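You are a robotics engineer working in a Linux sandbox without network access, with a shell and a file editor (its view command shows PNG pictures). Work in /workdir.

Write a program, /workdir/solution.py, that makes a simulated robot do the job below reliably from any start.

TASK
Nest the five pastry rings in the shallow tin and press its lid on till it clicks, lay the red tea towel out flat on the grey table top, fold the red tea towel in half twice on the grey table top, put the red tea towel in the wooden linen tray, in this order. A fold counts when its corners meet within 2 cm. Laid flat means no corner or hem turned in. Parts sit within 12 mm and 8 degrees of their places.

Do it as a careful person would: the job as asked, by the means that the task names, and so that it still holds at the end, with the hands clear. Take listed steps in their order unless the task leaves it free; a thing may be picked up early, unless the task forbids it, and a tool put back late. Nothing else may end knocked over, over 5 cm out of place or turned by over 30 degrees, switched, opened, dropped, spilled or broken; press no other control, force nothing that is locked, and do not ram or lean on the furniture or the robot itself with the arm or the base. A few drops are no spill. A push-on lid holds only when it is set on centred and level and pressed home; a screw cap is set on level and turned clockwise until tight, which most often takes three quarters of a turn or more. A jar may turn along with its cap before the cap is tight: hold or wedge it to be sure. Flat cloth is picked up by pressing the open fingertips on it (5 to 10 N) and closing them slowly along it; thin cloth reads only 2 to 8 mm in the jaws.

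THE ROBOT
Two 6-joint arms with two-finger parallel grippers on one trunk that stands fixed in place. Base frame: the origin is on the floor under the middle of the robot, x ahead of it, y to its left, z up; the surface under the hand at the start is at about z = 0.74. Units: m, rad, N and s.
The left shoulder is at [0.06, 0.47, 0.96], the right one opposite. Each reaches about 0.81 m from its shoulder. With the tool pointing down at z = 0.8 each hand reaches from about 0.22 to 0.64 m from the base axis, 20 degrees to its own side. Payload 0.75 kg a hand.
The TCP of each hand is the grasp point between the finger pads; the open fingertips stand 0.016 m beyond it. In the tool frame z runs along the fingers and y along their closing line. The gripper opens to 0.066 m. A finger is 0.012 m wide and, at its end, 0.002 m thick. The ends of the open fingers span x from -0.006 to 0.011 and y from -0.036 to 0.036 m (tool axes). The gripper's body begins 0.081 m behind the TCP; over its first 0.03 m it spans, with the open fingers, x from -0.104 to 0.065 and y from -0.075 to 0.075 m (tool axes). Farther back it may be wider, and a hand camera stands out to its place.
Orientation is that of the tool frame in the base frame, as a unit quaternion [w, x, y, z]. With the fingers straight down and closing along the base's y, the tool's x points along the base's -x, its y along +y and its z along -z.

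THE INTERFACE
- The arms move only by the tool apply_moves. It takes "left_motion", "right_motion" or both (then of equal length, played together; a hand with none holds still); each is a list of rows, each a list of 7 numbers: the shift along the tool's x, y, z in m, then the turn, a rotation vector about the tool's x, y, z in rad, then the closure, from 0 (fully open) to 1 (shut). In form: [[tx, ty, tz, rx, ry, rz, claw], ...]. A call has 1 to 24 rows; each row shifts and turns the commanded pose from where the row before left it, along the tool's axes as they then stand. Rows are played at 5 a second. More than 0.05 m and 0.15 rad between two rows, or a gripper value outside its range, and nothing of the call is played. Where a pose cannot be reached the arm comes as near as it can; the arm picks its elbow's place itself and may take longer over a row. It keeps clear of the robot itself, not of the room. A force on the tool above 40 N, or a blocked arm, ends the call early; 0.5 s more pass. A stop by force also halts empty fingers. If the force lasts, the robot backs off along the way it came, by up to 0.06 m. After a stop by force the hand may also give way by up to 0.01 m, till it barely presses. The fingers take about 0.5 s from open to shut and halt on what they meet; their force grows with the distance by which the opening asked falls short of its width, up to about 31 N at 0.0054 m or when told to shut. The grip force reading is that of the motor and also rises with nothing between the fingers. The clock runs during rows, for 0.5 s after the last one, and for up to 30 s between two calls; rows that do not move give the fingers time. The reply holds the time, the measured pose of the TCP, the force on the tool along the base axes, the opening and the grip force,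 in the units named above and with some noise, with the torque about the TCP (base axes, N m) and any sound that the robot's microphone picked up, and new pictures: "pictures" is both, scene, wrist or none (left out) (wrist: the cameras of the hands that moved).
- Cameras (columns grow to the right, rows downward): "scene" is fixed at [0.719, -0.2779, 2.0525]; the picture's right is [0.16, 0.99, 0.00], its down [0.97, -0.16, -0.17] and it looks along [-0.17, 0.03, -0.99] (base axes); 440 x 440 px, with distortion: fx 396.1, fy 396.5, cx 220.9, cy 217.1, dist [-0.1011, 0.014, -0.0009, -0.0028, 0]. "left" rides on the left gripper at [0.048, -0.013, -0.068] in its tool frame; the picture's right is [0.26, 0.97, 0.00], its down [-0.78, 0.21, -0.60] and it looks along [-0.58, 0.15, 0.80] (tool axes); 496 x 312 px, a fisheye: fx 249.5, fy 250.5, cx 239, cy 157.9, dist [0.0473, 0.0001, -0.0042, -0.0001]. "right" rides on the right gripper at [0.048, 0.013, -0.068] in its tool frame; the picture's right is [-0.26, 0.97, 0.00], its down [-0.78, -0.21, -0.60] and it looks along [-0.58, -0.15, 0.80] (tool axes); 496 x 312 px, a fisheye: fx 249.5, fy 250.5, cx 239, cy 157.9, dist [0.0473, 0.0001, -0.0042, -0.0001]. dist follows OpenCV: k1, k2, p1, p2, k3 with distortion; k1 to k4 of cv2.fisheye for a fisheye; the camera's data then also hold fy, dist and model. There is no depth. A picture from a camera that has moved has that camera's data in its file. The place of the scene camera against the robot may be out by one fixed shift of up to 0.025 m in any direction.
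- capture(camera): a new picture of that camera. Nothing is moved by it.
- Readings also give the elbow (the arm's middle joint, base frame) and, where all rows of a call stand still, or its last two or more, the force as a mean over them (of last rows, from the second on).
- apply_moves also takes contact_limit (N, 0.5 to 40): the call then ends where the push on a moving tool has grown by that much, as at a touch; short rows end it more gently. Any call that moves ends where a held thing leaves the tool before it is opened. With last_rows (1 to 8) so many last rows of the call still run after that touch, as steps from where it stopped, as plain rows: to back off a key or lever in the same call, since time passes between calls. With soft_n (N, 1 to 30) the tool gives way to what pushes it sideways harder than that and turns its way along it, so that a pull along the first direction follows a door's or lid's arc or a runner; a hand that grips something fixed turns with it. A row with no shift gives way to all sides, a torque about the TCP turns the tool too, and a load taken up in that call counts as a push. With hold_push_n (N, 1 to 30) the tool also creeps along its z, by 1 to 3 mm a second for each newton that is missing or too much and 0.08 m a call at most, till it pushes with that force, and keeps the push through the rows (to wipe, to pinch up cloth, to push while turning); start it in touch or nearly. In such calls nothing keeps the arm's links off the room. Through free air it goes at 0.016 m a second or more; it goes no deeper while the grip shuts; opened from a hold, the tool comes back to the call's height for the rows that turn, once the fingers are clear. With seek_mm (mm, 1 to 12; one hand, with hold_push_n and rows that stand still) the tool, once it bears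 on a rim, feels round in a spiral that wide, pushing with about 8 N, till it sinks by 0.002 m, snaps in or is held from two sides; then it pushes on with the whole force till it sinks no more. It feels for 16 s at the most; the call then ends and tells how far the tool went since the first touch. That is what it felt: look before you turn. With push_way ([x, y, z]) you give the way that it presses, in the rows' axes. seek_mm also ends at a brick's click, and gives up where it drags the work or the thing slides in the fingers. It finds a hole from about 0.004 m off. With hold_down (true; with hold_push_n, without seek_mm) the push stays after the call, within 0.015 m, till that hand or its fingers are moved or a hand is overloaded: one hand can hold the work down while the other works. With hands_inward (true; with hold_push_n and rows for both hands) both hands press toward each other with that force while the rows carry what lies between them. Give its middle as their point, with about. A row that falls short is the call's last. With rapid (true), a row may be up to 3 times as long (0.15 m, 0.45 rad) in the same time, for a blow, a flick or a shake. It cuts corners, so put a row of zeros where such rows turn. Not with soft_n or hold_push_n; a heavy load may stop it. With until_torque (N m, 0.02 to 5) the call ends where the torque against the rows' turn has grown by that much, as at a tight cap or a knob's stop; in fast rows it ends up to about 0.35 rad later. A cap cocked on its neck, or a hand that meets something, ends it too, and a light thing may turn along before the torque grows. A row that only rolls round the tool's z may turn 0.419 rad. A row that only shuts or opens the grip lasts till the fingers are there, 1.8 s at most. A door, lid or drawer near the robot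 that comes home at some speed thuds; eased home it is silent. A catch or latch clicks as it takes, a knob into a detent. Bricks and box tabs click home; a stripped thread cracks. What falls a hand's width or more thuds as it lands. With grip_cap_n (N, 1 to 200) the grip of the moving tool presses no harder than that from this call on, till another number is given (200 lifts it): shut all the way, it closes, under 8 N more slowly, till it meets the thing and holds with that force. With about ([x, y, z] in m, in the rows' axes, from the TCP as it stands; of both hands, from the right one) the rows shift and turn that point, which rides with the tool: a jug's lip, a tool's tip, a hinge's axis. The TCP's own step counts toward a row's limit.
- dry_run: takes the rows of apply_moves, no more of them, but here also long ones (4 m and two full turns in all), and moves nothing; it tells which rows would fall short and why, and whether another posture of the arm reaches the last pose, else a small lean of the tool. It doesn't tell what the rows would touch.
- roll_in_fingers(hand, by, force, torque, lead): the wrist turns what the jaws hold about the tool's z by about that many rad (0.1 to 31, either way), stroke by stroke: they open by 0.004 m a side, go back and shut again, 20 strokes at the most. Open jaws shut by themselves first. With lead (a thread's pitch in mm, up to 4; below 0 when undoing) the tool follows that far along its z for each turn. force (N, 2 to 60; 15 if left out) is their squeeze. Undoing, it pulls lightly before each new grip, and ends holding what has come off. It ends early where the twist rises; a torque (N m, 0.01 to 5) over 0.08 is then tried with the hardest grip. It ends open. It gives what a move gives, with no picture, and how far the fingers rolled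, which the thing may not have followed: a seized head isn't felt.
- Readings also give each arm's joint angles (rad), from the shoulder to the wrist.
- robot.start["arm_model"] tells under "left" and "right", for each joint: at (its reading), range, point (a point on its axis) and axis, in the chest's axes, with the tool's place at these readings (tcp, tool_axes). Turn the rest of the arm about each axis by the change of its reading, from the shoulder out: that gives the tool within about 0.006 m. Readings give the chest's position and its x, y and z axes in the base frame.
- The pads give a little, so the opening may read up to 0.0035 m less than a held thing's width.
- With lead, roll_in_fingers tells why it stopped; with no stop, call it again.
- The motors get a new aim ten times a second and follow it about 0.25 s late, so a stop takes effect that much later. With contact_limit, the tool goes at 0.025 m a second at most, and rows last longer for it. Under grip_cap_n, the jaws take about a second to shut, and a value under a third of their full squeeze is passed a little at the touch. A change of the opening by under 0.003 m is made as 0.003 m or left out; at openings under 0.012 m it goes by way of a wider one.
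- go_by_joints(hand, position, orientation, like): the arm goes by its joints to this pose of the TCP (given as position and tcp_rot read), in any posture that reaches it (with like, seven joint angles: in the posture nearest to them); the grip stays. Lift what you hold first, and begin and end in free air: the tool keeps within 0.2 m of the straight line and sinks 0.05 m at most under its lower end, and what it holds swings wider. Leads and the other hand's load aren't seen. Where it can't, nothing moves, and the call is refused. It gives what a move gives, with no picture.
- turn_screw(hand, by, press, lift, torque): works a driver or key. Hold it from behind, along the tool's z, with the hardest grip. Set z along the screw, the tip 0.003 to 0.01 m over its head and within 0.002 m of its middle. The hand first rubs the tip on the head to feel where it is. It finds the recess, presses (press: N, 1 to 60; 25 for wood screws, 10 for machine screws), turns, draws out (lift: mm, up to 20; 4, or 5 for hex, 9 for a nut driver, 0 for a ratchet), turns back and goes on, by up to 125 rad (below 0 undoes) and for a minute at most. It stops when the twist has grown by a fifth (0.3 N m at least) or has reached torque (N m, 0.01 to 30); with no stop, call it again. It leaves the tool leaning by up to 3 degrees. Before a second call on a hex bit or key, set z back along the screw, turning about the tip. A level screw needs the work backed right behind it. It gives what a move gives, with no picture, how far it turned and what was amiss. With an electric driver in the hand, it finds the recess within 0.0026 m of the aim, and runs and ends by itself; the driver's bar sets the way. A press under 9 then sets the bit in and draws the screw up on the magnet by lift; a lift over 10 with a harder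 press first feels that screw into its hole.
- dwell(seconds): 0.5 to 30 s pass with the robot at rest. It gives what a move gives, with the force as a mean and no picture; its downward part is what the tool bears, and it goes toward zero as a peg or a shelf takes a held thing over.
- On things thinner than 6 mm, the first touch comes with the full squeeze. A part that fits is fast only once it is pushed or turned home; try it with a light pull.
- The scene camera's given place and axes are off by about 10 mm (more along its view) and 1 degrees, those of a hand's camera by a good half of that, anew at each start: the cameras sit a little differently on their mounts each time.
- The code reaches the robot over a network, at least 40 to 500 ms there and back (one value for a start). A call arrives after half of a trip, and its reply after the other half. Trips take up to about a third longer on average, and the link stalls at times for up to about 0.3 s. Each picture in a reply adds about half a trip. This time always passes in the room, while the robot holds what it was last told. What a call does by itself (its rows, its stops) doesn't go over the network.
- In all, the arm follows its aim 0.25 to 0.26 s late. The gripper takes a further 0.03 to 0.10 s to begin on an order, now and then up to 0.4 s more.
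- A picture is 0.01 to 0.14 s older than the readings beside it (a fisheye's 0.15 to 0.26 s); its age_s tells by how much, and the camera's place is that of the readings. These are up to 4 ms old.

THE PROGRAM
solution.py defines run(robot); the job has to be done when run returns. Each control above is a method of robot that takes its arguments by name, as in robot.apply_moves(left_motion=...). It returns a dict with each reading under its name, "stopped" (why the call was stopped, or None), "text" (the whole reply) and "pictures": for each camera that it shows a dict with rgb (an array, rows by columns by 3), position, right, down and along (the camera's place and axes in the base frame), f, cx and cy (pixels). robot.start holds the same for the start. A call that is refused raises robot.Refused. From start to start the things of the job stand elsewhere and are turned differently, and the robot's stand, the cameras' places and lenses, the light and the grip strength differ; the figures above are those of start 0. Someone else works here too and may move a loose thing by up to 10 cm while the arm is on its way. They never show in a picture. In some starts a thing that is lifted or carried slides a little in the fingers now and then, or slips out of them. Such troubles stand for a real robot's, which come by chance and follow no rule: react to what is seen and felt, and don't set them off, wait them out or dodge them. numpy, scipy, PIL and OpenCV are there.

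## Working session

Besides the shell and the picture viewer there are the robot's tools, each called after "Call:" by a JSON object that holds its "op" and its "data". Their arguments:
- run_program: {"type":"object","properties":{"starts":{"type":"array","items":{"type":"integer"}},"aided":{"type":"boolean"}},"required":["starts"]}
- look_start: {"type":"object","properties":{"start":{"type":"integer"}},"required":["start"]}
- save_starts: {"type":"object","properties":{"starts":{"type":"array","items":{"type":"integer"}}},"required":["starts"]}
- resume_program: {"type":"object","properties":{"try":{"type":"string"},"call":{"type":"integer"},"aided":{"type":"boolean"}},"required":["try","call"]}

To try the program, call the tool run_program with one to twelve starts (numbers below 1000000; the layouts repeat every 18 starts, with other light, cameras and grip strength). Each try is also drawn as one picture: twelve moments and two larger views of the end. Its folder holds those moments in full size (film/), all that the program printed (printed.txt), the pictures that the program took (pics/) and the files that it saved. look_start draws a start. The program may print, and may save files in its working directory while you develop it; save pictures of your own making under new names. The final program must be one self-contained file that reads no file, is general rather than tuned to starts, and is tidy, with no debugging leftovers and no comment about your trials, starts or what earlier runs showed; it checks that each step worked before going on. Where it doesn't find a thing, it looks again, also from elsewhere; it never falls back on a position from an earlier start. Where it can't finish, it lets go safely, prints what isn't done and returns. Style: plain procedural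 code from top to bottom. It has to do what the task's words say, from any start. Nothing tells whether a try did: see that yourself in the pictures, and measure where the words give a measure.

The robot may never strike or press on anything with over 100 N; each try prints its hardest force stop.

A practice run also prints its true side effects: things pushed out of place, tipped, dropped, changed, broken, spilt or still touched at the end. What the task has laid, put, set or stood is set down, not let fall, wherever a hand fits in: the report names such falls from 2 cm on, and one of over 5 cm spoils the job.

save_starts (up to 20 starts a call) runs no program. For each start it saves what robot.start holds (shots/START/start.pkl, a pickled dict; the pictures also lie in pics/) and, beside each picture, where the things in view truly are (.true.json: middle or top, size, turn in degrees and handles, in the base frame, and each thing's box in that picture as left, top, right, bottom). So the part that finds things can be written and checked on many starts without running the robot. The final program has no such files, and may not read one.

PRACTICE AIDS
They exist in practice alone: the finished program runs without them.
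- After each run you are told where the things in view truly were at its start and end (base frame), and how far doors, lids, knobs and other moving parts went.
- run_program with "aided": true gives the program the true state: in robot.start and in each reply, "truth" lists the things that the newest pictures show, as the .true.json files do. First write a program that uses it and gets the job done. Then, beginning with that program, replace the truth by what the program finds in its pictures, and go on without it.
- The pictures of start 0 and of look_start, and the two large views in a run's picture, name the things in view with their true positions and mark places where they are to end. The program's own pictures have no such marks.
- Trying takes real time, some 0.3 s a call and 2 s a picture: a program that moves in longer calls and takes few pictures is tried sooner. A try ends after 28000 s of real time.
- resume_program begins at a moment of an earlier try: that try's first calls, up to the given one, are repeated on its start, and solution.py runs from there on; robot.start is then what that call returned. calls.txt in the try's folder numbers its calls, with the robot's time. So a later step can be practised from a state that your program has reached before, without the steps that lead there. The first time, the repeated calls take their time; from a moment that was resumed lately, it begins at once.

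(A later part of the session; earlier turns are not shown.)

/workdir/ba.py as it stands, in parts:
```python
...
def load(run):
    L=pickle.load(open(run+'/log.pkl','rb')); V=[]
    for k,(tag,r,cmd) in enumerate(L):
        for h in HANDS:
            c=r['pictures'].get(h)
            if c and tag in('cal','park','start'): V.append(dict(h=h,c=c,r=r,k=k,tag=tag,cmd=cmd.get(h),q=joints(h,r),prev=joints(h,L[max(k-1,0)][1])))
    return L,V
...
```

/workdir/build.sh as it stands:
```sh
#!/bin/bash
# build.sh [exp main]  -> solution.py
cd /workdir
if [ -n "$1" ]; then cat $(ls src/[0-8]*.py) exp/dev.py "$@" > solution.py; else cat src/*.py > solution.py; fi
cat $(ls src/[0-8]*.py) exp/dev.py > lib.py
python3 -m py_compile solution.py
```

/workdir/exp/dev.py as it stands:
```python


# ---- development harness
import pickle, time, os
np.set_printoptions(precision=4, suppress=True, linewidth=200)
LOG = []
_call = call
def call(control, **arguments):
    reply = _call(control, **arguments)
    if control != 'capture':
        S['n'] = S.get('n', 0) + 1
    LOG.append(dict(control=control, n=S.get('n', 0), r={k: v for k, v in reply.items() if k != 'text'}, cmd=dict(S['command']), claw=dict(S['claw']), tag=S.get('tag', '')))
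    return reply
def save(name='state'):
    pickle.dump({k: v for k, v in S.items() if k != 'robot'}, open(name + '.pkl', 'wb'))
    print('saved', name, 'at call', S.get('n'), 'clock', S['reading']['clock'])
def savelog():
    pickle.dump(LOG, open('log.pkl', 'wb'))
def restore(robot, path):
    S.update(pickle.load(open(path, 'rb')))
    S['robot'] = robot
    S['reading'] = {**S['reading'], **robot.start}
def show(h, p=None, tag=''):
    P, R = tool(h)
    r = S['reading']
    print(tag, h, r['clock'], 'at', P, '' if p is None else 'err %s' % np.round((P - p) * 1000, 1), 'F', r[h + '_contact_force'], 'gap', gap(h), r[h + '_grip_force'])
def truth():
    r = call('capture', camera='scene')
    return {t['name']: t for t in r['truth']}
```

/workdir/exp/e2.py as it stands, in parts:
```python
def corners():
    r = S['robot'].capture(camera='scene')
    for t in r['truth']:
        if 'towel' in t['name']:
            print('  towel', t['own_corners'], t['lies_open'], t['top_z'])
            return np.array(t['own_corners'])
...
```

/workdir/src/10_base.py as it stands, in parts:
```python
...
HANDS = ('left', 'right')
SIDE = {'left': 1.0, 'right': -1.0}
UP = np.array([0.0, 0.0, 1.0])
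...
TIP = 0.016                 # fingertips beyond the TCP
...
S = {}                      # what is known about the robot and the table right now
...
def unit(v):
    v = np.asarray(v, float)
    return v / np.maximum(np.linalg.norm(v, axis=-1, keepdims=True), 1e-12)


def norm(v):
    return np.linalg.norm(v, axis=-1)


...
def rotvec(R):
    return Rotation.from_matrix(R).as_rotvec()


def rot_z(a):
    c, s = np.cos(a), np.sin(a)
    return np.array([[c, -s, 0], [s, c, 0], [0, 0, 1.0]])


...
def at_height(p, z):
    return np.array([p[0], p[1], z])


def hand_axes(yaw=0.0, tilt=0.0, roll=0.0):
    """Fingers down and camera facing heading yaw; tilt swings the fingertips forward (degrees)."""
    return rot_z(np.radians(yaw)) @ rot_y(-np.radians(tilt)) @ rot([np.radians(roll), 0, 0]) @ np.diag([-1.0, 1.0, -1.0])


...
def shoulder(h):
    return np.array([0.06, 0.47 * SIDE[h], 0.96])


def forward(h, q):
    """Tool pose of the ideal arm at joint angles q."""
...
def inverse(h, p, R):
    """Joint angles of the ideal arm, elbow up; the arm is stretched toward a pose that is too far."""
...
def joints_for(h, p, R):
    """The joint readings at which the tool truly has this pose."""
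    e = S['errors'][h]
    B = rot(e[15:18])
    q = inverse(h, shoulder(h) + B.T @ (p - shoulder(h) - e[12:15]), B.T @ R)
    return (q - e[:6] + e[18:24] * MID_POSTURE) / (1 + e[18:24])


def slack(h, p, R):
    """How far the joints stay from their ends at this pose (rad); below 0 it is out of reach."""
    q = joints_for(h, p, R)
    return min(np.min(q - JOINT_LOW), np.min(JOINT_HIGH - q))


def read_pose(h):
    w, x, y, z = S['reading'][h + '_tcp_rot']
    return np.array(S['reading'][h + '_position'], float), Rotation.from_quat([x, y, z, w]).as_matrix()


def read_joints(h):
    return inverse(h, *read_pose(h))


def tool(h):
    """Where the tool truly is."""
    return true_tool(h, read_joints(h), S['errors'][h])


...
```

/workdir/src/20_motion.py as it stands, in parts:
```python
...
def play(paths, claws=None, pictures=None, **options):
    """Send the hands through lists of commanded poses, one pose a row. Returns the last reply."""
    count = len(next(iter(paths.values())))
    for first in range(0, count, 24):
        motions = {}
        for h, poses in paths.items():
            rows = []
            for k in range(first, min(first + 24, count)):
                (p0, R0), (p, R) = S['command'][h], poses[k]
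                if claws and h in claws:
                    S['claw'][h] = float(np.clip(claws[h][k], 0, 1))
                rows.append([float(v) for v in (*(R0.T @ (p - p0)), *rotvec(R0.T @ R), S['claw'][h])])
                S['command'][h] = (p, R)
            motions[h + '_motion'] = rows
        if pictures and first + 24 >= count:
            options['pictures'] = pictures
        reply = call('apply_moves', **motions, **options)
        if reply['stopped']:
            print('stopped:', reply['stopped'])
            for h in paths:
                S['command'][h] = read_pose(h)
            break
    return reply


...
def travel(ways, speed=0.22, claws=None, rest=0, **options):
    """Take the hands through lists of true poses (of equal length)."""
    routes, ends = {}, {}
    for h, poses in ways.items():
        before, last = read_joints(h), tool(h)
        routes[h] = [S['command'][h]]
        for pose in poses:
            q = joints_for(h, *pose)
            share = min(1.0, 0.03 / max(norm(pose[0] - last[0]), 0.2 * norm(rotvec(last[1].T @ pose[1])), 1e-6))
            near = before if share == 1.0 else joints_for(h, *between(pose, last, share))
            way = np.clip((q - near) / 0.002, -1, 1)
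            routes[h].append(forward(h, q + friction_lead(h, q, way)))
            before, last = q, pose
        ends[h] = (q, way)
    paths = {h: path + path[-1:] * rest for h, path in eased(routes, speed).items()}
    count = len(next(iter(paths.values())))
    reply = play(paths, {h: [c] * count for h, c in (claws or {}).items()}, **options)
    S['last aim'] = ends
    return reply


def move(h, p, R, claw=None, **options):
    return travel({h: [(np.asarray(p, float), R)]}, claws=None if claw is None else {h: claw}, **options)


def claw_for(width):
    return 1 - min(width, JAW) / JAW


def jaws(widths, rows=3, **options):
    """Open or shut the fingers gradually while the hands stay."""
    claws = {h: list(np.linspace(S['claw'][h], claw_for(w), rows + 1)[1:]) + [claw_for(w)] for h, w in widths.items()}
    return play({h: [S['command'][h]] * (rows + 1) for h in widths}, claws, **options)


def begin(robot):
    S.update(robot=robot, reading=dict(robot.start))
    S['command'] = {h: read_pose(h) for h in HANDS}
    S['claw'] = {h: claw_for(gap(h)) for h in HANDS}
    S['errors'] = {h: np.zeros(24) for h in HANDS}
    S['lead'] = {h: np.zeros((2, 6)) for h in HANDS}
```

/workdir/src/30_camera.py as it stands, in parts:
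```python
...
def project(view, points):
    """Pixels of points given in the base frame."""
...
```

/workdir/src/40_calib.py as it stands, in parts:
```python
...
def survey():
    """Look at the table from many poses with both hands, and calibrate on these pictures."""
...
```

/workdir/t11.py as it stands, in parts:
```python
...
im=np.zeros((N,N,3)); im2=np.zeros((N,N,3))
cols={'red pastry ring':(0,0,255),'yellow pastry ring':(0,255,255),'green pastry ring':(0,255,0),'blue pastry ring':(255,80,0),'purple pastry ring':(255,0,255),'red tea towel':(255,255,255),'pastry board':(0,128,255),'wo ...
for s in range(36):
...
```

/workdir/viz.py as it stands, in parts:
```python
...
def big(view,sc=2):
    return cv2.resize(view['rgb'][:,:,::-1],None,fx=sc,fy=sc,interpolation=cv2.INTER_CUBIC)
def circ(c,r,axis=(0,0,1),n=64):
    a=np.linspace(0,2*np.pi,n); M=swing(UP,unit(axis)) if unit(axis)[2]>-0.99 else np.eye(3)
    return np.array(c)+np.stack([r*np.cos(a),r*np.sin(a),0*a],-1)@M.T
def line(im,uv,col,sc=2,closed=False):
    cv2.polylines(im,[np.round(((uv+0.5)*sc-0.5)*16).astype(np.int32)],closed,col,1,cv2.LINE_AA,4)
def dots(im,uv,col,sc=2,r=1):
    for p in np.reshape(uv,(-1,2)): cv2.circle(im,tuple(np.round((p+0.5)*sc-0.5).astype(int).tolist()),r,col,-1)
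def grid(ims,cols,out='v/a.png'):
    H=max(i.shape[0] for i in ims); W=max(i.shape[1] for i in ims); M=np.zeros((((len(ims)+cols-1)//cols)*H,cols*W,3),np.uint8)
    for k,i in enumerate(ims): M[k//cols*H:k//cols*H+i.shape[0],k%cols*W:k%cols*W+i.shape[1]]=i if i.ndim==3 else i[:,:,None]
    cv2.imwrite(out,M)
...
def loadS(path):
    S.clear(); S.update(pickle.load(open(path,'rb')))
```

View /workdir/v/a.png

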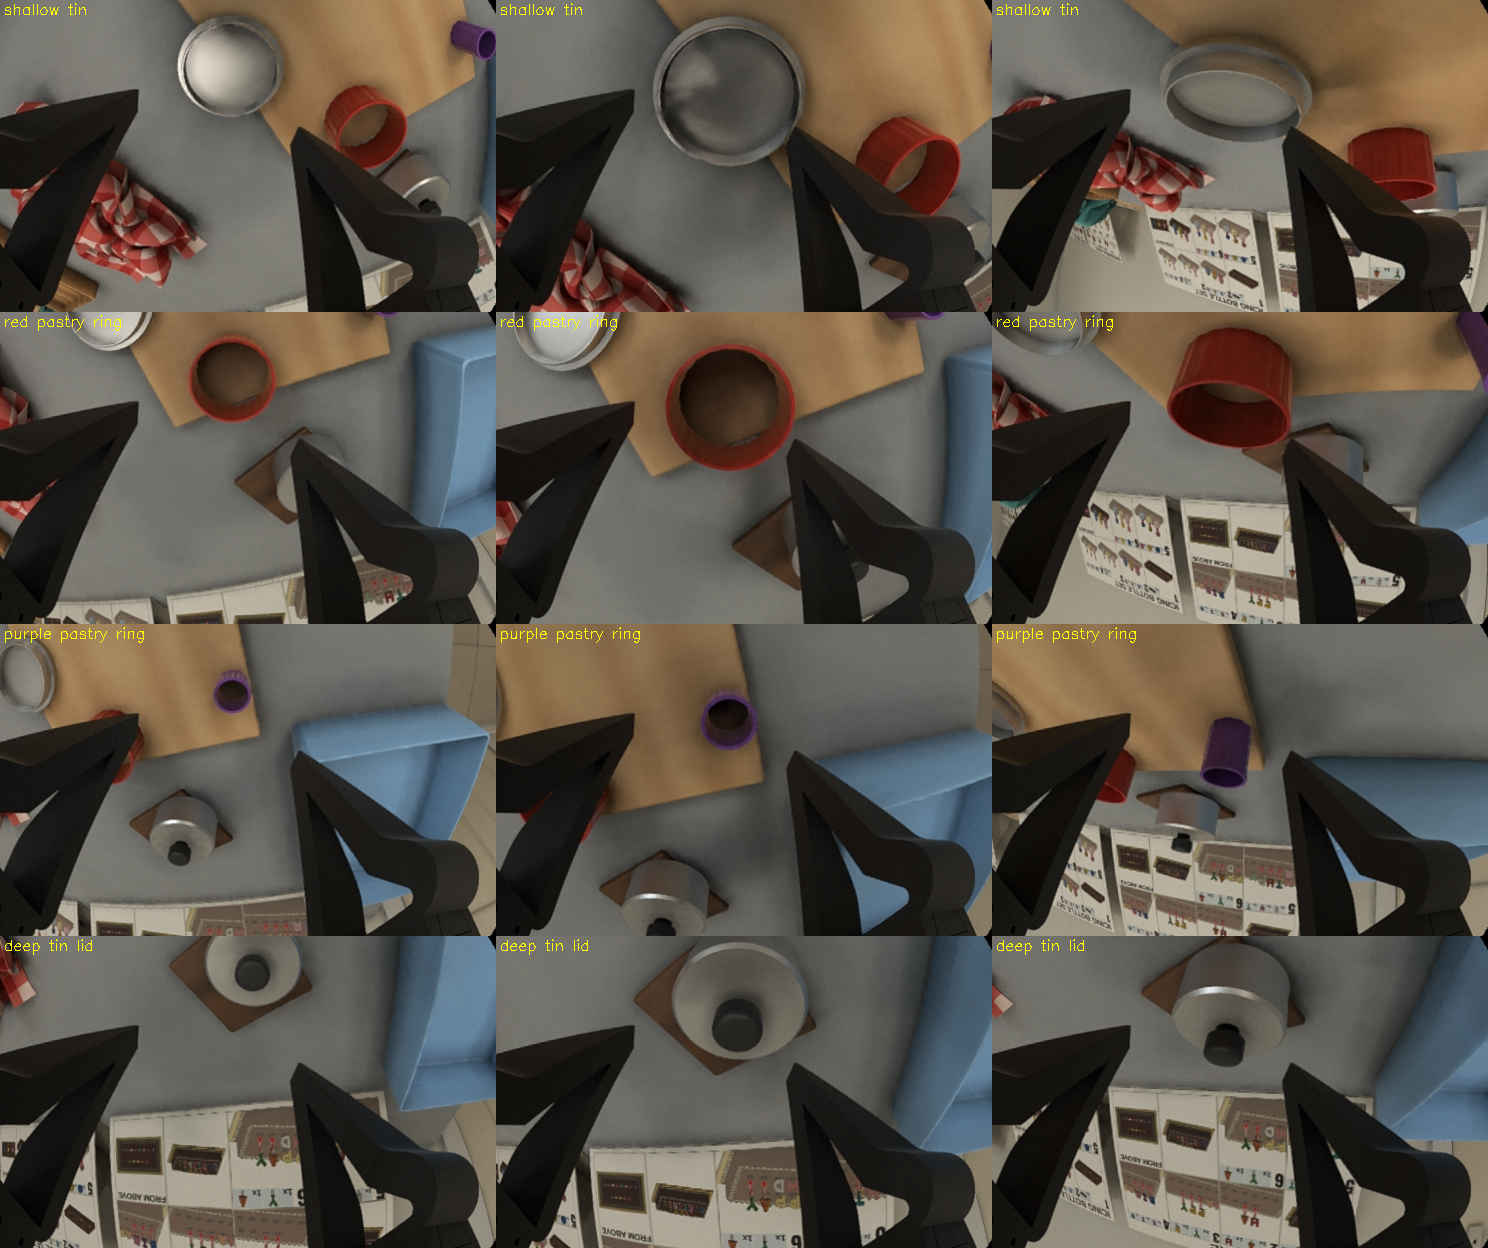

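```bash
cd /workdir && cat > t21.py <<'E'
from viz import *
def jac(h,q):
    p,R=forward(h,q); J=np.zeros((6,6))
    for k in range(6):
        p1,R1=forward(h,q+1e-6*np.eye(6)[k]); J[:,k]=np.r_[p1-p,rotvec(R1@R.T)]/1e-6
    return J
for st in (2,7,12):
    L=pickle.load(open(f'runs/007_start{st}/log.pkl','rb'))
    for h in HANDS:
        D=[];T=[]
        for e in L:
            if e['control']!='apply_moves': continue
            S['reading']=e['r']
            q=read_joints(h); qc=inverse(h,*e['cmd'][h])
            if np.abs(qc-q).max()>0.04: break
            D.append(qc-q); T.append(jac(h,q).T@np.r_[e['r'][h+'_contact_force'],e['r'][h+'_ft_torque']])
        D=np.array(D);T=np.array(T)
        print(st,h,len(D))
        for k in range(6):
            a=np.polyfit(D[:,k],T[:,k],1); print('  ',k,np.round(a,2),'res',np.round(np.std(T[:,k]-np.polyval(a,D[:,k])),3),'sd',np.round(np.std(T[:,k]),3), 'dq range',np.round(np.percentile(D[:,k],[10,90])*1000,1))
E
python3 t21.py
```

```text
2 left 14
   0 [-57.62  -0.11] res 0.62 sd 0.751 dq range [-4.5 11.7]
   1 [40.33  0.11] res 0.645 sd 0.775 dq range [-14.9  13. ]
   2 [-288.63   -0.68] res 1.494 sd 2.587 dq range [-13.3   6.6]
   3 [-0.5   0.11] res 0.265 sd 0.265 dq range [-14.2  -2.3]
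   4 [194.52   0.39] res 1.453 sd 1.808 dq range [-7.6  4.5]
   5 [-3.67  0.03] res 0.061 sd 0.067 dq range [-3.1 14.5]
2 right 55
   0 [15.07 -0.14] res 0.289 sd 0.297 dq range [ 5.4 10.2]
   1 [-21.03   0.07] res 0.333 sd 0.341 dq range [-0.5  4.8]
   2 [-150.94   -0.36] res 0.85 sd 1.018 dq range [-2.2  2.7]
   3 [-19.66  -0.1 ] res 0.156 sd 0.176 dq range [-7.  -1.1]
   4 [-39.82  -0.21] res 0.663 sd 0.666 dq range [-2.3 -0.5]
   5 [0.45 0.01] res 0.048 sd 0.048 dq range [-1.5  9.7]
7 left 15
   0 [-38.37  -0.31] res 0.626 sd 0.651 dq range [-5.   3.5]
   1 [7.93 0.23] res 0.958 sd 0.962 dq range [-14.7  10.4]
   2 [-175.85    0.11] res 1.901 sd 2.389 dq range [-10.4  10.4]
   3 [-6.51  0.06] res 0.24 sd 0.244 dq range [-6.3  7.9]
   4 [85.09  0.33] res 1.638 sd 1.712 dq range [-7.2  5.8]
   5 [-2.77  0.  ] res 0.056 sd 0.06 dq range [-8.9  7.6]
7 right 55
   0 [16.15 -0.08] res 0.324 sd 0.328 dq range [3.5 9.8]
   1 [7.31 0.1 ] res 0.427 sd 0.428 dq range [-7.2  3.9]
   2 [-208.46   -0.68] res 0.597 sd 1.218 dq range [-3.   3.1]
   3 [-19.64  -0.14] res 0.184 sd 0.198 dq range [-12.4  -8.3]
   4 [29.78 -0.28] res 0.766 sd 0.77 dq range [-1.4  3.9]
   5 [-9.13  0.1 ] res 0.063 sd 0.072 dq range [3.3 8.6]
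12 left 18
   0 [-65.61  -0.19] res 0.512 sd 0.635 dq range [-5.2 10. ]
   1 [5.45 0.39] res 0.96 sd 0.962 dq range [-15.   12.6]
   2 [-115.11    0.73] res 2.214 sd 2.516 dq range [-11.8  12.5]
   3 [-6.83  0.08] res 0.219 sd 0.23 dq range [-9.5  3.5]
   4 [22.11  0.38] res 1.699 sd 1.704 dq range [-12.   2.]
   5 [-0.99  0.01] res 0.069 sd 0.07 dq range [-6.4  8.4]
12 right 55
   0 [23.89 -0.23] res 0.256 sd 0.272 dq range [ 6.7 12.3]
   1 [-17.78   0.15] res 0.329 sd 0.336 dq range [-3.2  3.8]
   2 [-154.14   -0.37] res 0.869 sd 1.112 dq range [-1.9  3.6]
   3 [-10.3   -0.06] res 0.145 sd 0.151 dq range [-15.3  -9.7]
   4 [93.78  0.15] res 0.694 sd 0.723 dq range [-5.9 -1.6]
   5 [1.72 0.02] res 0.045 sd 0.046 dq range [ 3.9 16. ]
```

```bash
cd /workdir && cat > t22.py <<'E'
from viz import *
ims=[]
for st in (7,12):
    loadS(f'runs/007_start{st}/state.pkl')
    for k in (13,21):
        v=S['views'][k]; im=big(v,2)
        for n,c in zip('ABCD',S['T']['red tea towel']['own_corners']):
            uv=project(v,np.array(c)); dots(im,uv,(0,255,0),2,2); cv2.putText(im,n,tuple((uv*2+5).astype(int).tolist()),0,0.6,(0,255,0),1)
        ims.append(im)
grid(ims,2)
E
python3 t22.py
```

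```text
(no output)
```

View /workdir/v/a.png

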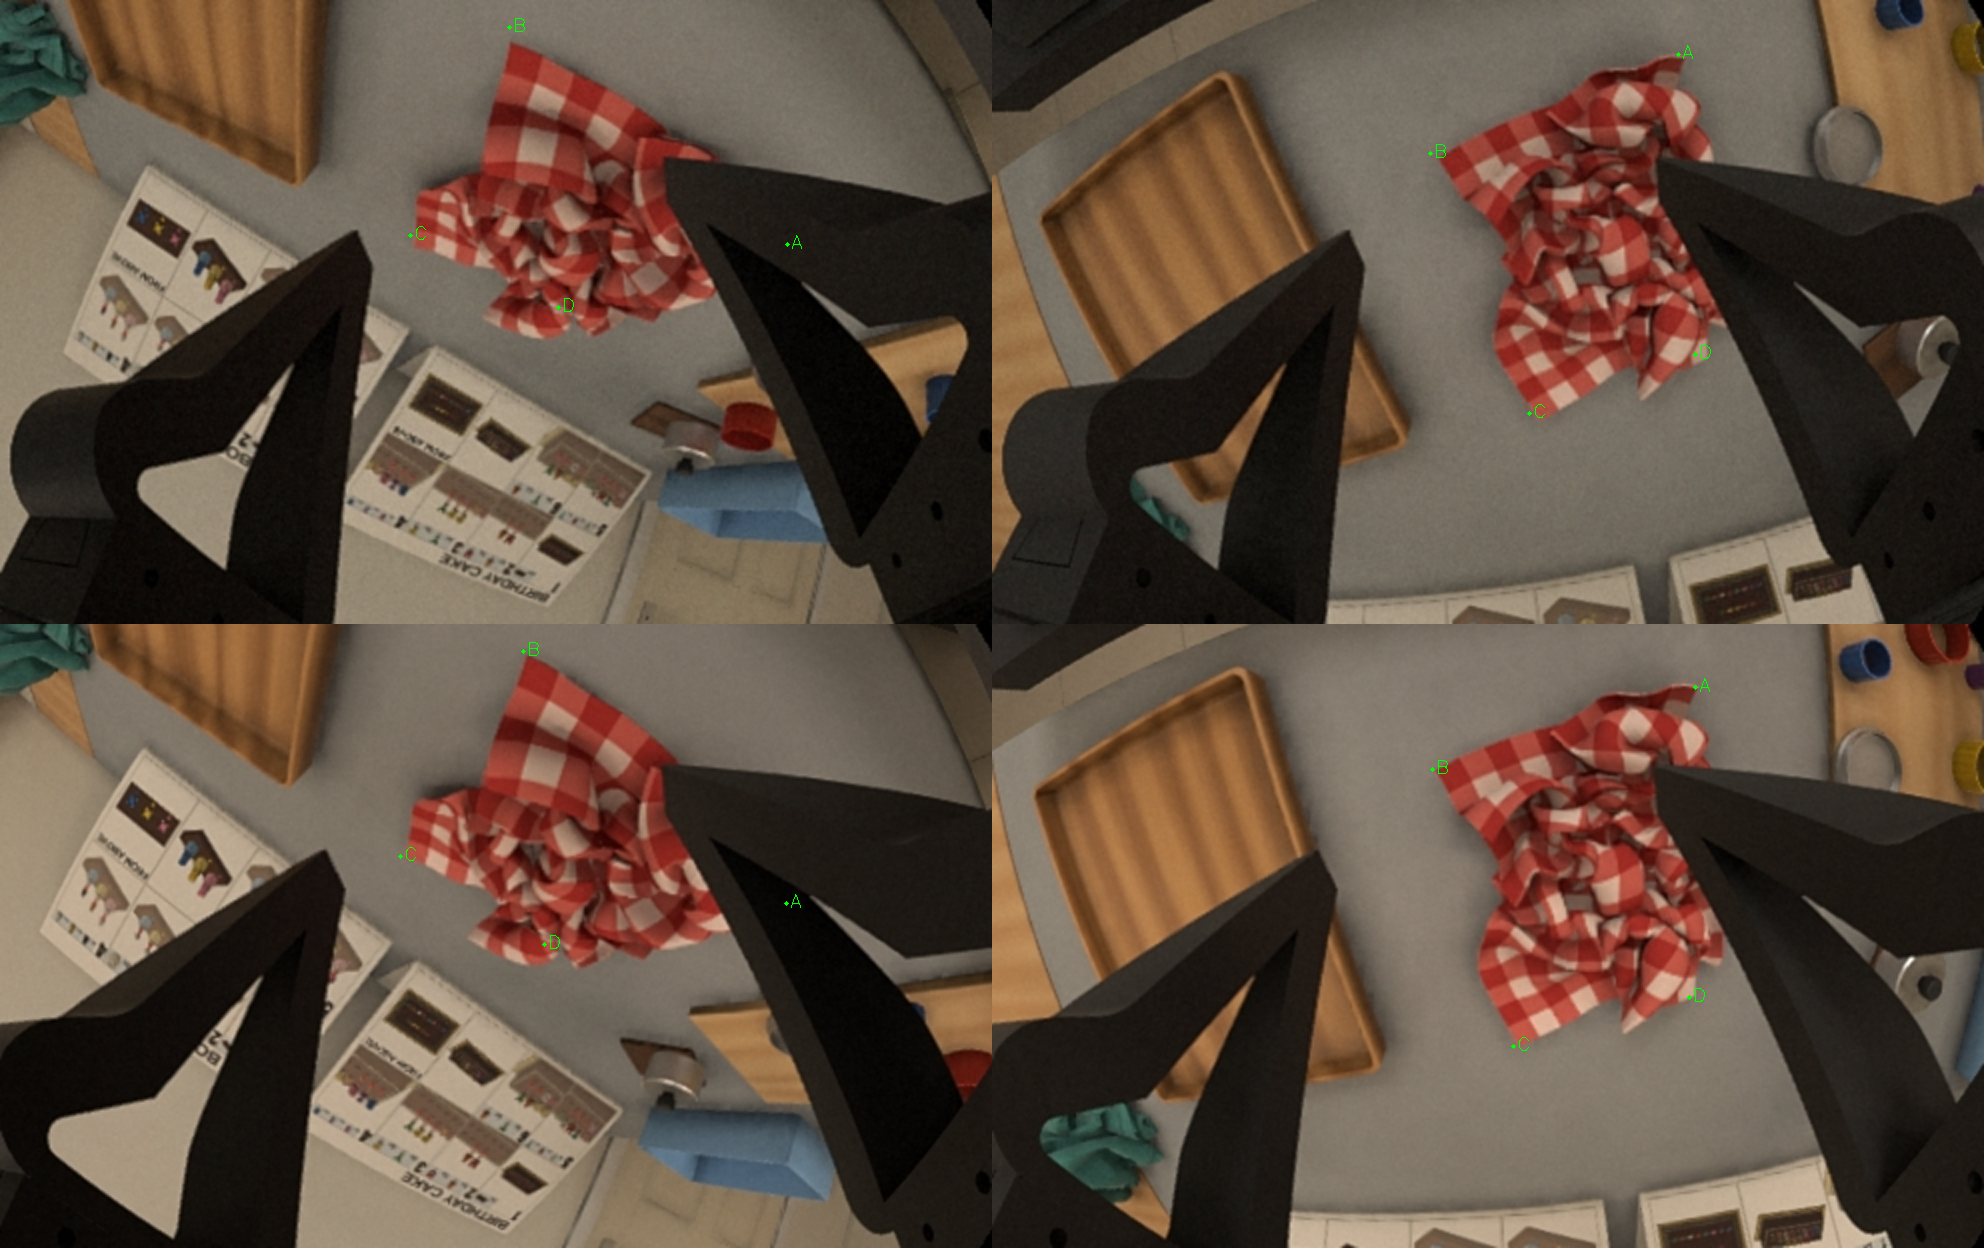

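```bash
cd /workdir && python3 - <<'E'
import re
s=open('src/20_motion.py').read()
s=s.replace("""        if reply['stopped']:
            print('stopped:', reply['stopped'])
            for h in paths:
                S['command'][h] = read_pose(h)
            break
    return reply
""","""        if reply['stopped'] or 'out of reach' in reply['text']:
            print('a move fell short:', reply['stopped'] or 'out of reach')
            for h in paths:
                S['command'][h] = read_pose(h)
                S['adrift'].add(h)
            break
    return reply
""")
s=s.replace("""def claw_for(width):""","""def settle(h, p, R, within=0.0008, tries=3, **options):
    \"\"\"Move through free air, then take up what the joints' friction has left over.\"\"\"
    for _ in range(tries):
        reply = move(h, p, R, **{'speed': 0.1, **options})
        q, way = S['last aim'][h]
        miss = np.clip(q - read_joints(h), -0.012, 0.012) * (np.abs(way) > 0.9)
        S['lead'][h] += np.array([np.where(way < 0, 0.7, 0.3), np.where(way > 0, 0.7, 0.3)]) * miss
        S['lead'][h] = np.clip(S['lead'][h], -0.025, 0.025)
        if norm(tool(h)[0] - p) < within:
            break
    return reply


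def claw_for(width):""")
s=s.replace("way = np.clip((q - near) / 0.002, -1, 1)","way = np.clip((q - near) / 0.0012, -1, 1)")
s=s.replace("S.update(robot=robot, reading=dict(robot.start))","S.update(robot=robot, reading=dict(robot.start), adrift=set())")
open('src/20_motion.py','w').write(s)
s=open('exp/dev.py').read()
s+='''def start_number():
    return int(os.getcwd().split('start')[-1].split('_')[0])
def quick(robot):
    begin(robot)
    path = '/workdir/cal/%d.pkl' % start_number()
    if os.path.exists(path):
        S.update(pickle.load(open(path, 'rb')))
        return False
    S['views'] = survey()
    pickle.dump({k: S[k] for k in ('errors', 'mount', 'fingers', 'views')}, open(path, 'wb'))
    return True
def towel_truth(tag=''):
    t = truth().get('red tea towel')
    if t is None:
        print(tag, 'towel not in view'); return None
    c = np.array(t['own_corners'])
    print(tag, 'towel', c.round(3).tolist(), 'open', t['lies_open'], 'top', t['top_z'], 'sides', norm(c - np.roll(c, -1, 0)).round(3), {k: v for k, v in t.items() if k not in ('own_corners', 'corners', 'name', 'box', 'lies_open', 'top_z', 'centre')})
    return c
'''
open('exp/dev.py','w').write(s)
import pickle,os
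os.makedirs('cal',exist_ok=True)
for st in (2,7,12):
    d=pickle.load(open(f'runs/007_start{st}/cal.pkl','rb'))
    pickle.dump({k:d[k] for k in ('errors','mount','fingers','views')},open(f'cal/{st}.pkl','wb'))
E
cat > exp/e5.py <<'E'
PAD = np.array([0.0035, 0, TIP])
def pinch(spots, width=0.035, force=7):
    tcp = {h: p - R @ PAD for h, (p, R) in spots.items()}
    travel({h: [(tcp[h] + 0.07 * UP, R)] for h, (p, R) in spots.items()}, claws={h: claw_for(width) for h in spots})
    travel({h: [(tcp[h] - 0.008 * UP, R)] for h, (p, R) in spots.items()}, speed=0.07)
    for h in spots: show(h, tcp[h], 'touch')
    give = {h: force * (0.0002 + 0.0033 * norm((tcp[h] - shoulder(h))[:2]) ** 2) for h in spots}
    travel({h: [(at_height(tcp[h], tool(h)[0][2] - give[h]), R)] for h, (p, R) in spots.items()}, speed=0.07)
    for h in spots: show(h, tcp[h], 'press')
    jaws({h: 0 for h in spots}, rows=8)
    for h in spots: show(h, tcp[h], 'shut')
def run(robot):
    quick(robot)
    c = towel_truth('start')
    mid = c.mean(0)
    A, B = [at_height(p + 0.02 * unit((mid - p) * [1, 1, 0]), 0.74) for p in c[:2]]
    pinch({'left': (A, hand_axes(-30, 10)), 'right': (B, hand_axes(20, 0))})
    m = (A + B) / 2
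    def both(x, z, half, tilt, yaw=20, **kw):
        r = travel({h: [(np.array([x, m[1] + SIDE[h] * half, z]), hand_axes(-SIDE[h] * yaw, tilt))] for h in HANDS}, **kw)
        for h in HANDS: show(h, np.array([x, m[1] + SIDE[h] * half, z]), 'at %s' % ((x, z, half),))
    both(m[0], 0.85, 0.10, 10)
    towel_truth()
    both(0.36, 1.05, 0.10, 30, 40)
    towel_truth()
    both(0.40, 1.25, 0.10, 75, 50, pictures='both')
    towel_truth()
    for half in (0.12, 0.135, 0.15):
        both(0.40, 1.25, half, 75, 50, speed=0.05, pictures='scene')
        towel_truth()
    save(); savelog()
E
./build.sh exp/e5.py && python3 - <<'E'
import sys; sys.path.insert(0,'/workdir')
from viz import *
loadS('/workdir/runs/007_start7/state.pkl')
for my in (-0.144,-0.194):
  for x,z,half,tilt,yaw in ((0.33,0.85,0.1,10,20),(0.36,1.05,0.1,30,40),(0.4,1.25,0.1,75,50),(0.4,1.25,0.15,75,50)):
    print([ (round(slack(h,np.array([x,my+SIDE[h]*half,z]),hand_axes(-SIDE[h]*yaw,tilt)),2), joints_for(h,np.array([x,my+SIDE[h]*half,z]),hand_axes(-SIDE[h]*yaw,tilt)).round(2)) for h in HANDS])
E
```

```text
[(np.float64(0.34), array([ 1.15,  0.86,  0.95, -0.15,  1.18,  0.78])), (np.float64(0.45), array([ 0.72,  0.14,  2.18, -0.1 ,  0.7 ,  0.47]))]
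[(np.float64(0.65), array([ 1.13,  0.55,  0.91, -0.24,  1.17,  0.4 ])), (np.float64(0.69), array([ 0.61, -0.26,  1.98,  0.05,  0.94, -0.08]))]
[(np.float64(0.22), array([ 1.06,  0.27,  1.09, -0.36,  0.47,  0.3 ])), (np.float64(0.44), array([ 0.34, -0.41,  1.85,  0.91,  0.69, -0.93]))]
[(np.float64(0.14), array([ 1.  ,  0.1 ,  1.32, -0.26,  0.39,  0.2 ])), (np.float64(0.62), array([ 0.12, -0.45,  1.88,  1.06,  0.87, -1.09]))]
[(np.float64(-0.05), array([ 1.19,  1.24,  0.2 , -0.15,  1.55,  0.77])), (np.float64(0.41), array([ 0.59,  0.06,  2.3 , -0.07,  0.66,  0.33]))]
[(np.float64(-0.05), array([ 1.17,  0.94,  0.2 , -0.24,  1.5 ,  0.37])), (np.float64(0.72), array([ 0.45, -0.35,  2.06,  0.15,  0.97, -0.28]))]
[(np.float64(0.35), array([ 1.12,  0.47,  0.77, -0.39,  0.6 ,  0.31])), (np.float64(0.62), array([ 0.12, -0.45,  1.88,  1.06,  0.87, -1.09]))]
[(np.float64(0.22), array([ 1.06,  0.27,  1.09, -0.36,  0.47,  0.3 ])), (np.float64(0.83), array([-0.11, -0.45,  1.88,  1.17,  1.08, -1.21]))]
```

Call:
{"op": "run_program", "data": {"starts": [7], "aided": true}}

```text
start 7: the program ran to its end; ended at 38 s after 17 calls; force stops 0; side effects: gingham is still touched; picture: runs/008_start7/film.png
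truly, at the start (base frame, m): shallow tin middle [0.401, 0.094, 0.759], turned -3.0 degrees; purple pastry ring middle [0.465, 0.269, 0.767], turned 14.0 degrees; blue pastry ring middle [0.29, 0.167, 0.767], turned -96.0 degrees; green pastry ring middle [0.25, 0.262, 0.767], turned -18.0 degrees; yellow pastry ring middle [0.323, 0.269, 0.767], turned -131.0 degrees; red pastry ring middle [0.487, 0.156, 0.767], turned 73.0 degrees; deep tin lid middle [0.595, 0.187, 0.775], turned 37.0 degrees; red tea towel middle [0.437, -0.121, 0.757], its own corners [[0.315, -0.047, 0.77], [0.35, -0.241, 0.741], [0.578, -0.209, 0.755], [0.561, -0.054, 0.741]], 25% lying open; grey table top top [0.598, -0.123, 0.74], turned -90.0 degrees; linen tray top [0.422, -0.475, 0.746], turned -81.0 degrees; pastry board middle [0.378, 0.187, 0.746], turned -90.0 degrees; wooden coaster middle [0.614, 0.172, 0.744], turned -68.0 degrees; wooden linen tray middle [0.422, -0.475, 0.757], turned -81.0 degrees; blue washing tub middle [0.632, 0.391, 0.772], turned -90.0 degrees
truly, at the end (base frame, m): shallow tin middle [0.401, 0.094, 0.759], turned -3.0 degrees; purple pastry ring middle [0.465, 0.269, 0.767], turned 14.0 degrees; blue pastry ring middle [0.29, 0.167, 0.767], turned -96.0 degrees; green pastry ring middle [0.25, 0.262, 0.767], turned -18.0 degrees; yellow pastry ring middle [0.323, 0.269, 0.767], turned -131.0 degrees; red pastry ring middle [0.487, 0.156, 0.767], turned 73.0 degrees; deep tin lid middle [0.595, 0.187, 0.775], turned 37.0 degrees; red tea towel middle [0.429, -0.031, 0.944], its own corners [[0.397, 0.013, 1.22], [0.4, -0.006, 0.916], [0.484, -0.179, 0.742], [0.365, 0.017, 0.777]], 15% lying open; grey table top top [0.598, -0.123, 0.74], turned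 -90.0 degrees; linen tray top [0.422, -0.475, 0.746], turned -81.0 degrees
ight hand): the held thing left the tool; the commanded pose is now the measured one
at (np.float64(0.34781089905594387), 0.85, 0.1) left 22.4 at [ 0.3459 -0.0423  0.825 ] err [ -1.9   0.1 -25. ] F [-1.6, 3.0, 0.7] gap 0.002 24.8
at (np.float64(0.34781089905594387), 0.85, 0.1) right 22.4 at [ 0.3513 -0.2402  0.8276] err [  3.5   2.2 -22.4] F [0.2, 0.3, 0.1] gap 0.0 18.9
 towel [[0.319, -0.035, 0.817], [0.344, -0.244, 0.741], [0.578, -0.209, 0.755], [0.561, -0.054, 0.741]] open 0.26 top 0.818 sides [0.224 0.237 0.157 0.254] {}
at (0.36, 1.05, 0.1) left 25.6 at [ 0.359  -0.0389  1.0529] err [-1.   3.5  2.9] F [0.8, -2.1, -4.5] gap 0.002 25.1
at (0.36, 1.05, 0.1) right 25.6 at [ 0.3565 -0.2438  1.0475] err [-3.5 -1.4 -2.5] F [-2.1, -0.2, -5.4] gap 0.0 19.8
 towel [[0.341, -0.027, 1.038], [0.261, -0.07, 0.741], [0.579, -0.21, 0.754], [0.569, -0.055, 0.741]] open 0.3 top 1.045 sides [0.311 0.348 0.156 0.375] {}
at (0.4, 1.25, 0.1) left 29.2 at [ 0.3989 -0.0382  1.2543] err [-1.1  4.2  4.3] F [2.1, -4.0, -1.6] gap 0.0018 25.2
at (0.4, 1.25, 0.1) right 29.2 at [ 0.3996 -0.244   1.246 ] err [-0.4 -1.6 -4. ] F [-6.3, -0.9, -3.3] gap 0.0 19.6
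 towel [[0.397, -0.036, 1.226], [0.401, -0.058, 0.923], [0.518, -0.191, 0.742], [0.367, -0.058, 0.783]] open 0.14 top 1.254 sides [0.304 0.253 0.205 0.445] {}
at (0.4, 1.25, 0.12) left 32.2 at [ 0.3996 -0.0186  1.2491] err [-0.4  3.8 -0.9] F [4.7, -11.3, 4.7] gap 0.002 24.8
at (0.4, 1.25, 0.12) right 32.2 at [ 0.3967 -0.2631  1.246 ] err [-3.3 -0.7 -4. ] F [5.5, 4.4, 5.6] gap 0.0 20.2
 towel [[0.397, -0.017, 1.22], [0.395, -0.04, 0.917], [0.51, -0.19, 0.742], [0.357, -0.034, 0.778]] open 0.15 top 1.249 sides [0.304 0.258 0.221 0.444] {}
at (0.4, 1.25, 0.135) left 34.8 at [ 0.3987 -0.0039  1.2483] err [-1.3  3.5 -1.7] F [3.9, -7.8, 0.5] gap 0.002 25.1
at (0.4, 1.25, 0.135) right 34.8 at [ 0.3997 -0.2789  1.2449] err [-0.3 -1.5 -5.1] F [0.2, 1.3, -2.0] gap 0.0 19.6
 towel [[0.396, -0.002, 1.22], [0.397, -0.024, 0.916], [0.496, -0.185, 0.742], [0.359, -0.012, 0.777]] open 0.15 top 1.248 sides [0.305 0.257 0.223 0.445] {}
at (0.4, 1.25, 0.15) left 37.5 at [0.3989 0.0112 1.2486] err [-1.1  3.6 -1.4] F [3.6, -11.0, 4.5] gap 0.002 25.0
at (0.4, 1.25, 0.15) right 37.5 at [ 0.3976 -0.2947  1.2496] err [-2.4 -2.3 -0.4] F [1.6, 2.7, -0.4] gap 0.0 19.6
 towel [[0.397, 0.013, 1.22], [0.399, -0.008, 0.916], [0.485, -0.179, 0.742], [0.363, 0.008, 0.777]] open 0.15 top 1.248 sides [0.305 0.259 0.226 0.444] {}
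saved state at call 10 clock 37.5
```

```bash
cd /workdir && head -12 runs/008_start7/printed.txt | cut -c1-220; cat runs/008_start7/calls.txt | cut -c1-150; ls runs/008_start7/pics | head -40
```

```text
start towel [[0.315, -0.047, 0.77], [0.35, -0.241, 0.741], [0.578, -0.209, 0.755], [0.561, -0.054, 0.741]] open 0.25 top 0.796 sides [0.199 0.231 0.157 0.248] {}
touch left 5.8 at [ 0.3359 -0.0624  0.7611] err [ 3.7 -3.9  4.7] F [-1.1, 4.7, 14.3] gap 0.0347 0.0
touch right 5.8 at [ 0.372  -0.2221  0.7604] err [4.7 3.4 4.4] F [-6.9, -7.0, 25.0] gap 0.0346 0.1
press left 7.3 at [ 0.3357 -0.0625  0.7611] err [ 3.5 -4.   4.7] F [-1.4, 1.0, 12.9] gap 0.0347 0.1
press right 7.3 at [ 0.3708 -0.2223  0.7606] err [3.6 3.2 4.6] F [2.8, 1.9, 8.8] gap 0.0349 0.0
shut left 20.2 at [ 0.3331 -0.0645  0.7617] err [ 0.8 -6.1  5.3] F [-2.1, 4.3, 10.9] gap 0.0022 25.1
shut right 20.2 at [ 0.368  -0.2242  0.7603] err [0.8 1.3 4.3] F [-0.8, -1.4, 12.8] gap 0.0085 9.5
a move fell short: stopped in row 4 (right hand): the held thing left the tool; the commanded pose is now the measured one
at (np.float64(0.34781089905594387), 0.85, 0.1) left 22.4 at [ 0.3459 -0.0423  0.825 ] err [ -1.9   0.1 -25. ] F [-1.6, 3.0, 0.7] gap 0.002 24.8
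at (np.float64(0.34781089905594387), 0.85, 0.1) right 22.4 at [ 0.3513 -0.2402  0.8276] err [  3.5   2.2 -22.4] F [0.2, 0.3, 0.1] gap 0.0 18.9
 towel [[0.319, -0.035, 0.817], [0.344, -0.244, 0.741], [0.578, -0.209, 0.755], [0.561, -0.054, 0.741]] open 0.26 top 0.818 sides [0.224 0.237 0.157 0.254] {}
at (0.36, 1.05, 0.1) left 25.6 at [ 0.359  -0.0389  1.0529] err [-1.   3.5  2.9] F [0.8, -2.1, -4.5] gap 0.002 25.1
1 0.2 s capture
2 3.1 s apply_moves
3 5.8 s apply_moves
4 7.3 s apply_moves
5 20.2 s apply_moves
6 22.4 s apply_moves
7 22.7 s capture
8 25.6 s apply_moves
9 26.0 s capture
10 29.2 s apply_moves
11 30.1 s capture
12 32.2 s apply_moves
13 32.7 s capture
14 34.8 s apply_moves
15 35.4 s capture
16 37.5 s apply_moves
17 38.0 s capture
000_left.json
000_left.png
000_right.json
000_right.png
000_scene.json
000_scene.png
001_scene.json
001_scene.png
009_scene.json
009_scene.png
011_scene.json
011_scene.png
012_left.json
012_left.png
012_right.json
012_right.png
012_scene.json
012_scene.png
013_scene.json
013_scene.png
014_scene.json
014_scene.png
015_scene.json
015_scene.png
016_scene.json
016_scene.png
017_scene.json
017_scene.png
018_scene.json
018_scene.png
019_scene.json
019_scene.png
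```

View /workdir/runs/008_start7/film.png

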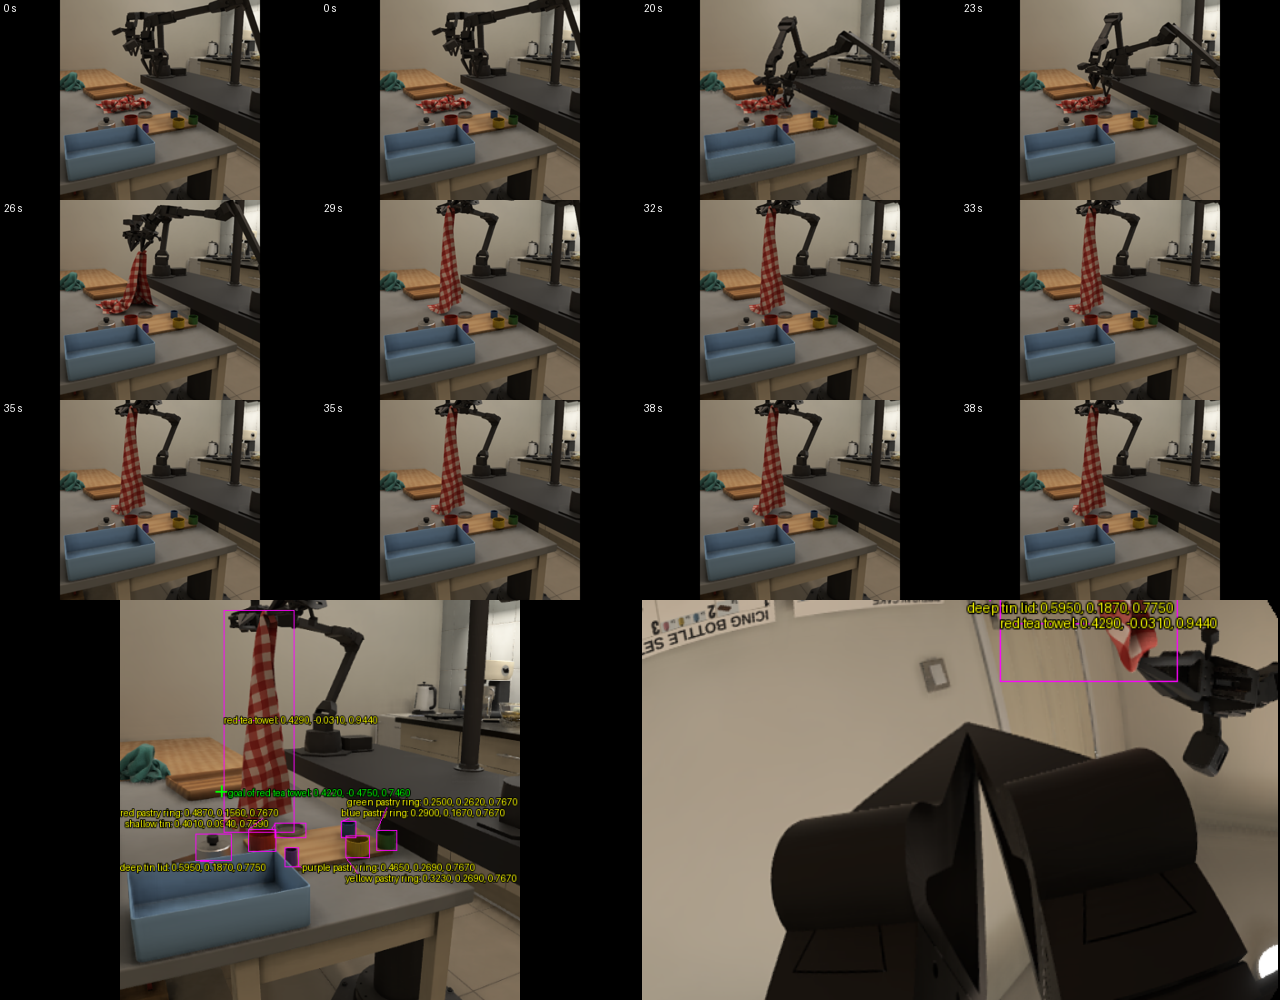

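```bash
cd /workdir
cat > t23.py <<'E'
from viz import *
import json,glob
ims=[]
for st in range(18):
    T={}
    for f in glob.glob(f'shots/{st}/pics/*.true.json')+glob.glob(f'shots/{st+18}/pics/*.true.json'):
        d=json.load(open(f)); d=d if isinstance(d,list) else d.get('things',d)
        for t in d: T[t['name']]=t
    sc=300; im=np.full((270,390,3),255,np.uint8)
    px=lambda p:np.c_[(0.55-np.atleast_2d(p)[:,1])*sc,(0.95-np.atleast_2d(p)[:,0])*sc]
    def rect(c,s,yaw,col):
        q=np.array([[1,1],[1,-1],[-1,-1],[-1,1]])*np.array(s[:2])/2@rot_z(np.radians(yaw))[:2,:2].T+c[:2]; line(im,px(q),col,1,True)
    for n,t in T.items():
        if 'size' in t: rect(t.get('centre',t.get('top')),t['size'],t['yaw'],(0,0,0) if 'table' in n else (200,100,0))
    c=T['red tea towel']['centre']; line(im,px(np.array(T['red tea towel']['own_corners'])),(0,0,255),1,True)
    rect(c,(0.48,0.33),0,(100,100,255))
    for h in HANDS:
        for r in (0.6,0.69): line(im,px(circ(shoulder(h),r)),(0,180,0),1)
    cv2.putText(im,str(st),(3,14),0,0.5,(0,0,0),1); ims.append(im)
grid(ims,5)
E
python3 t23.py
```

```text
(no output)
```

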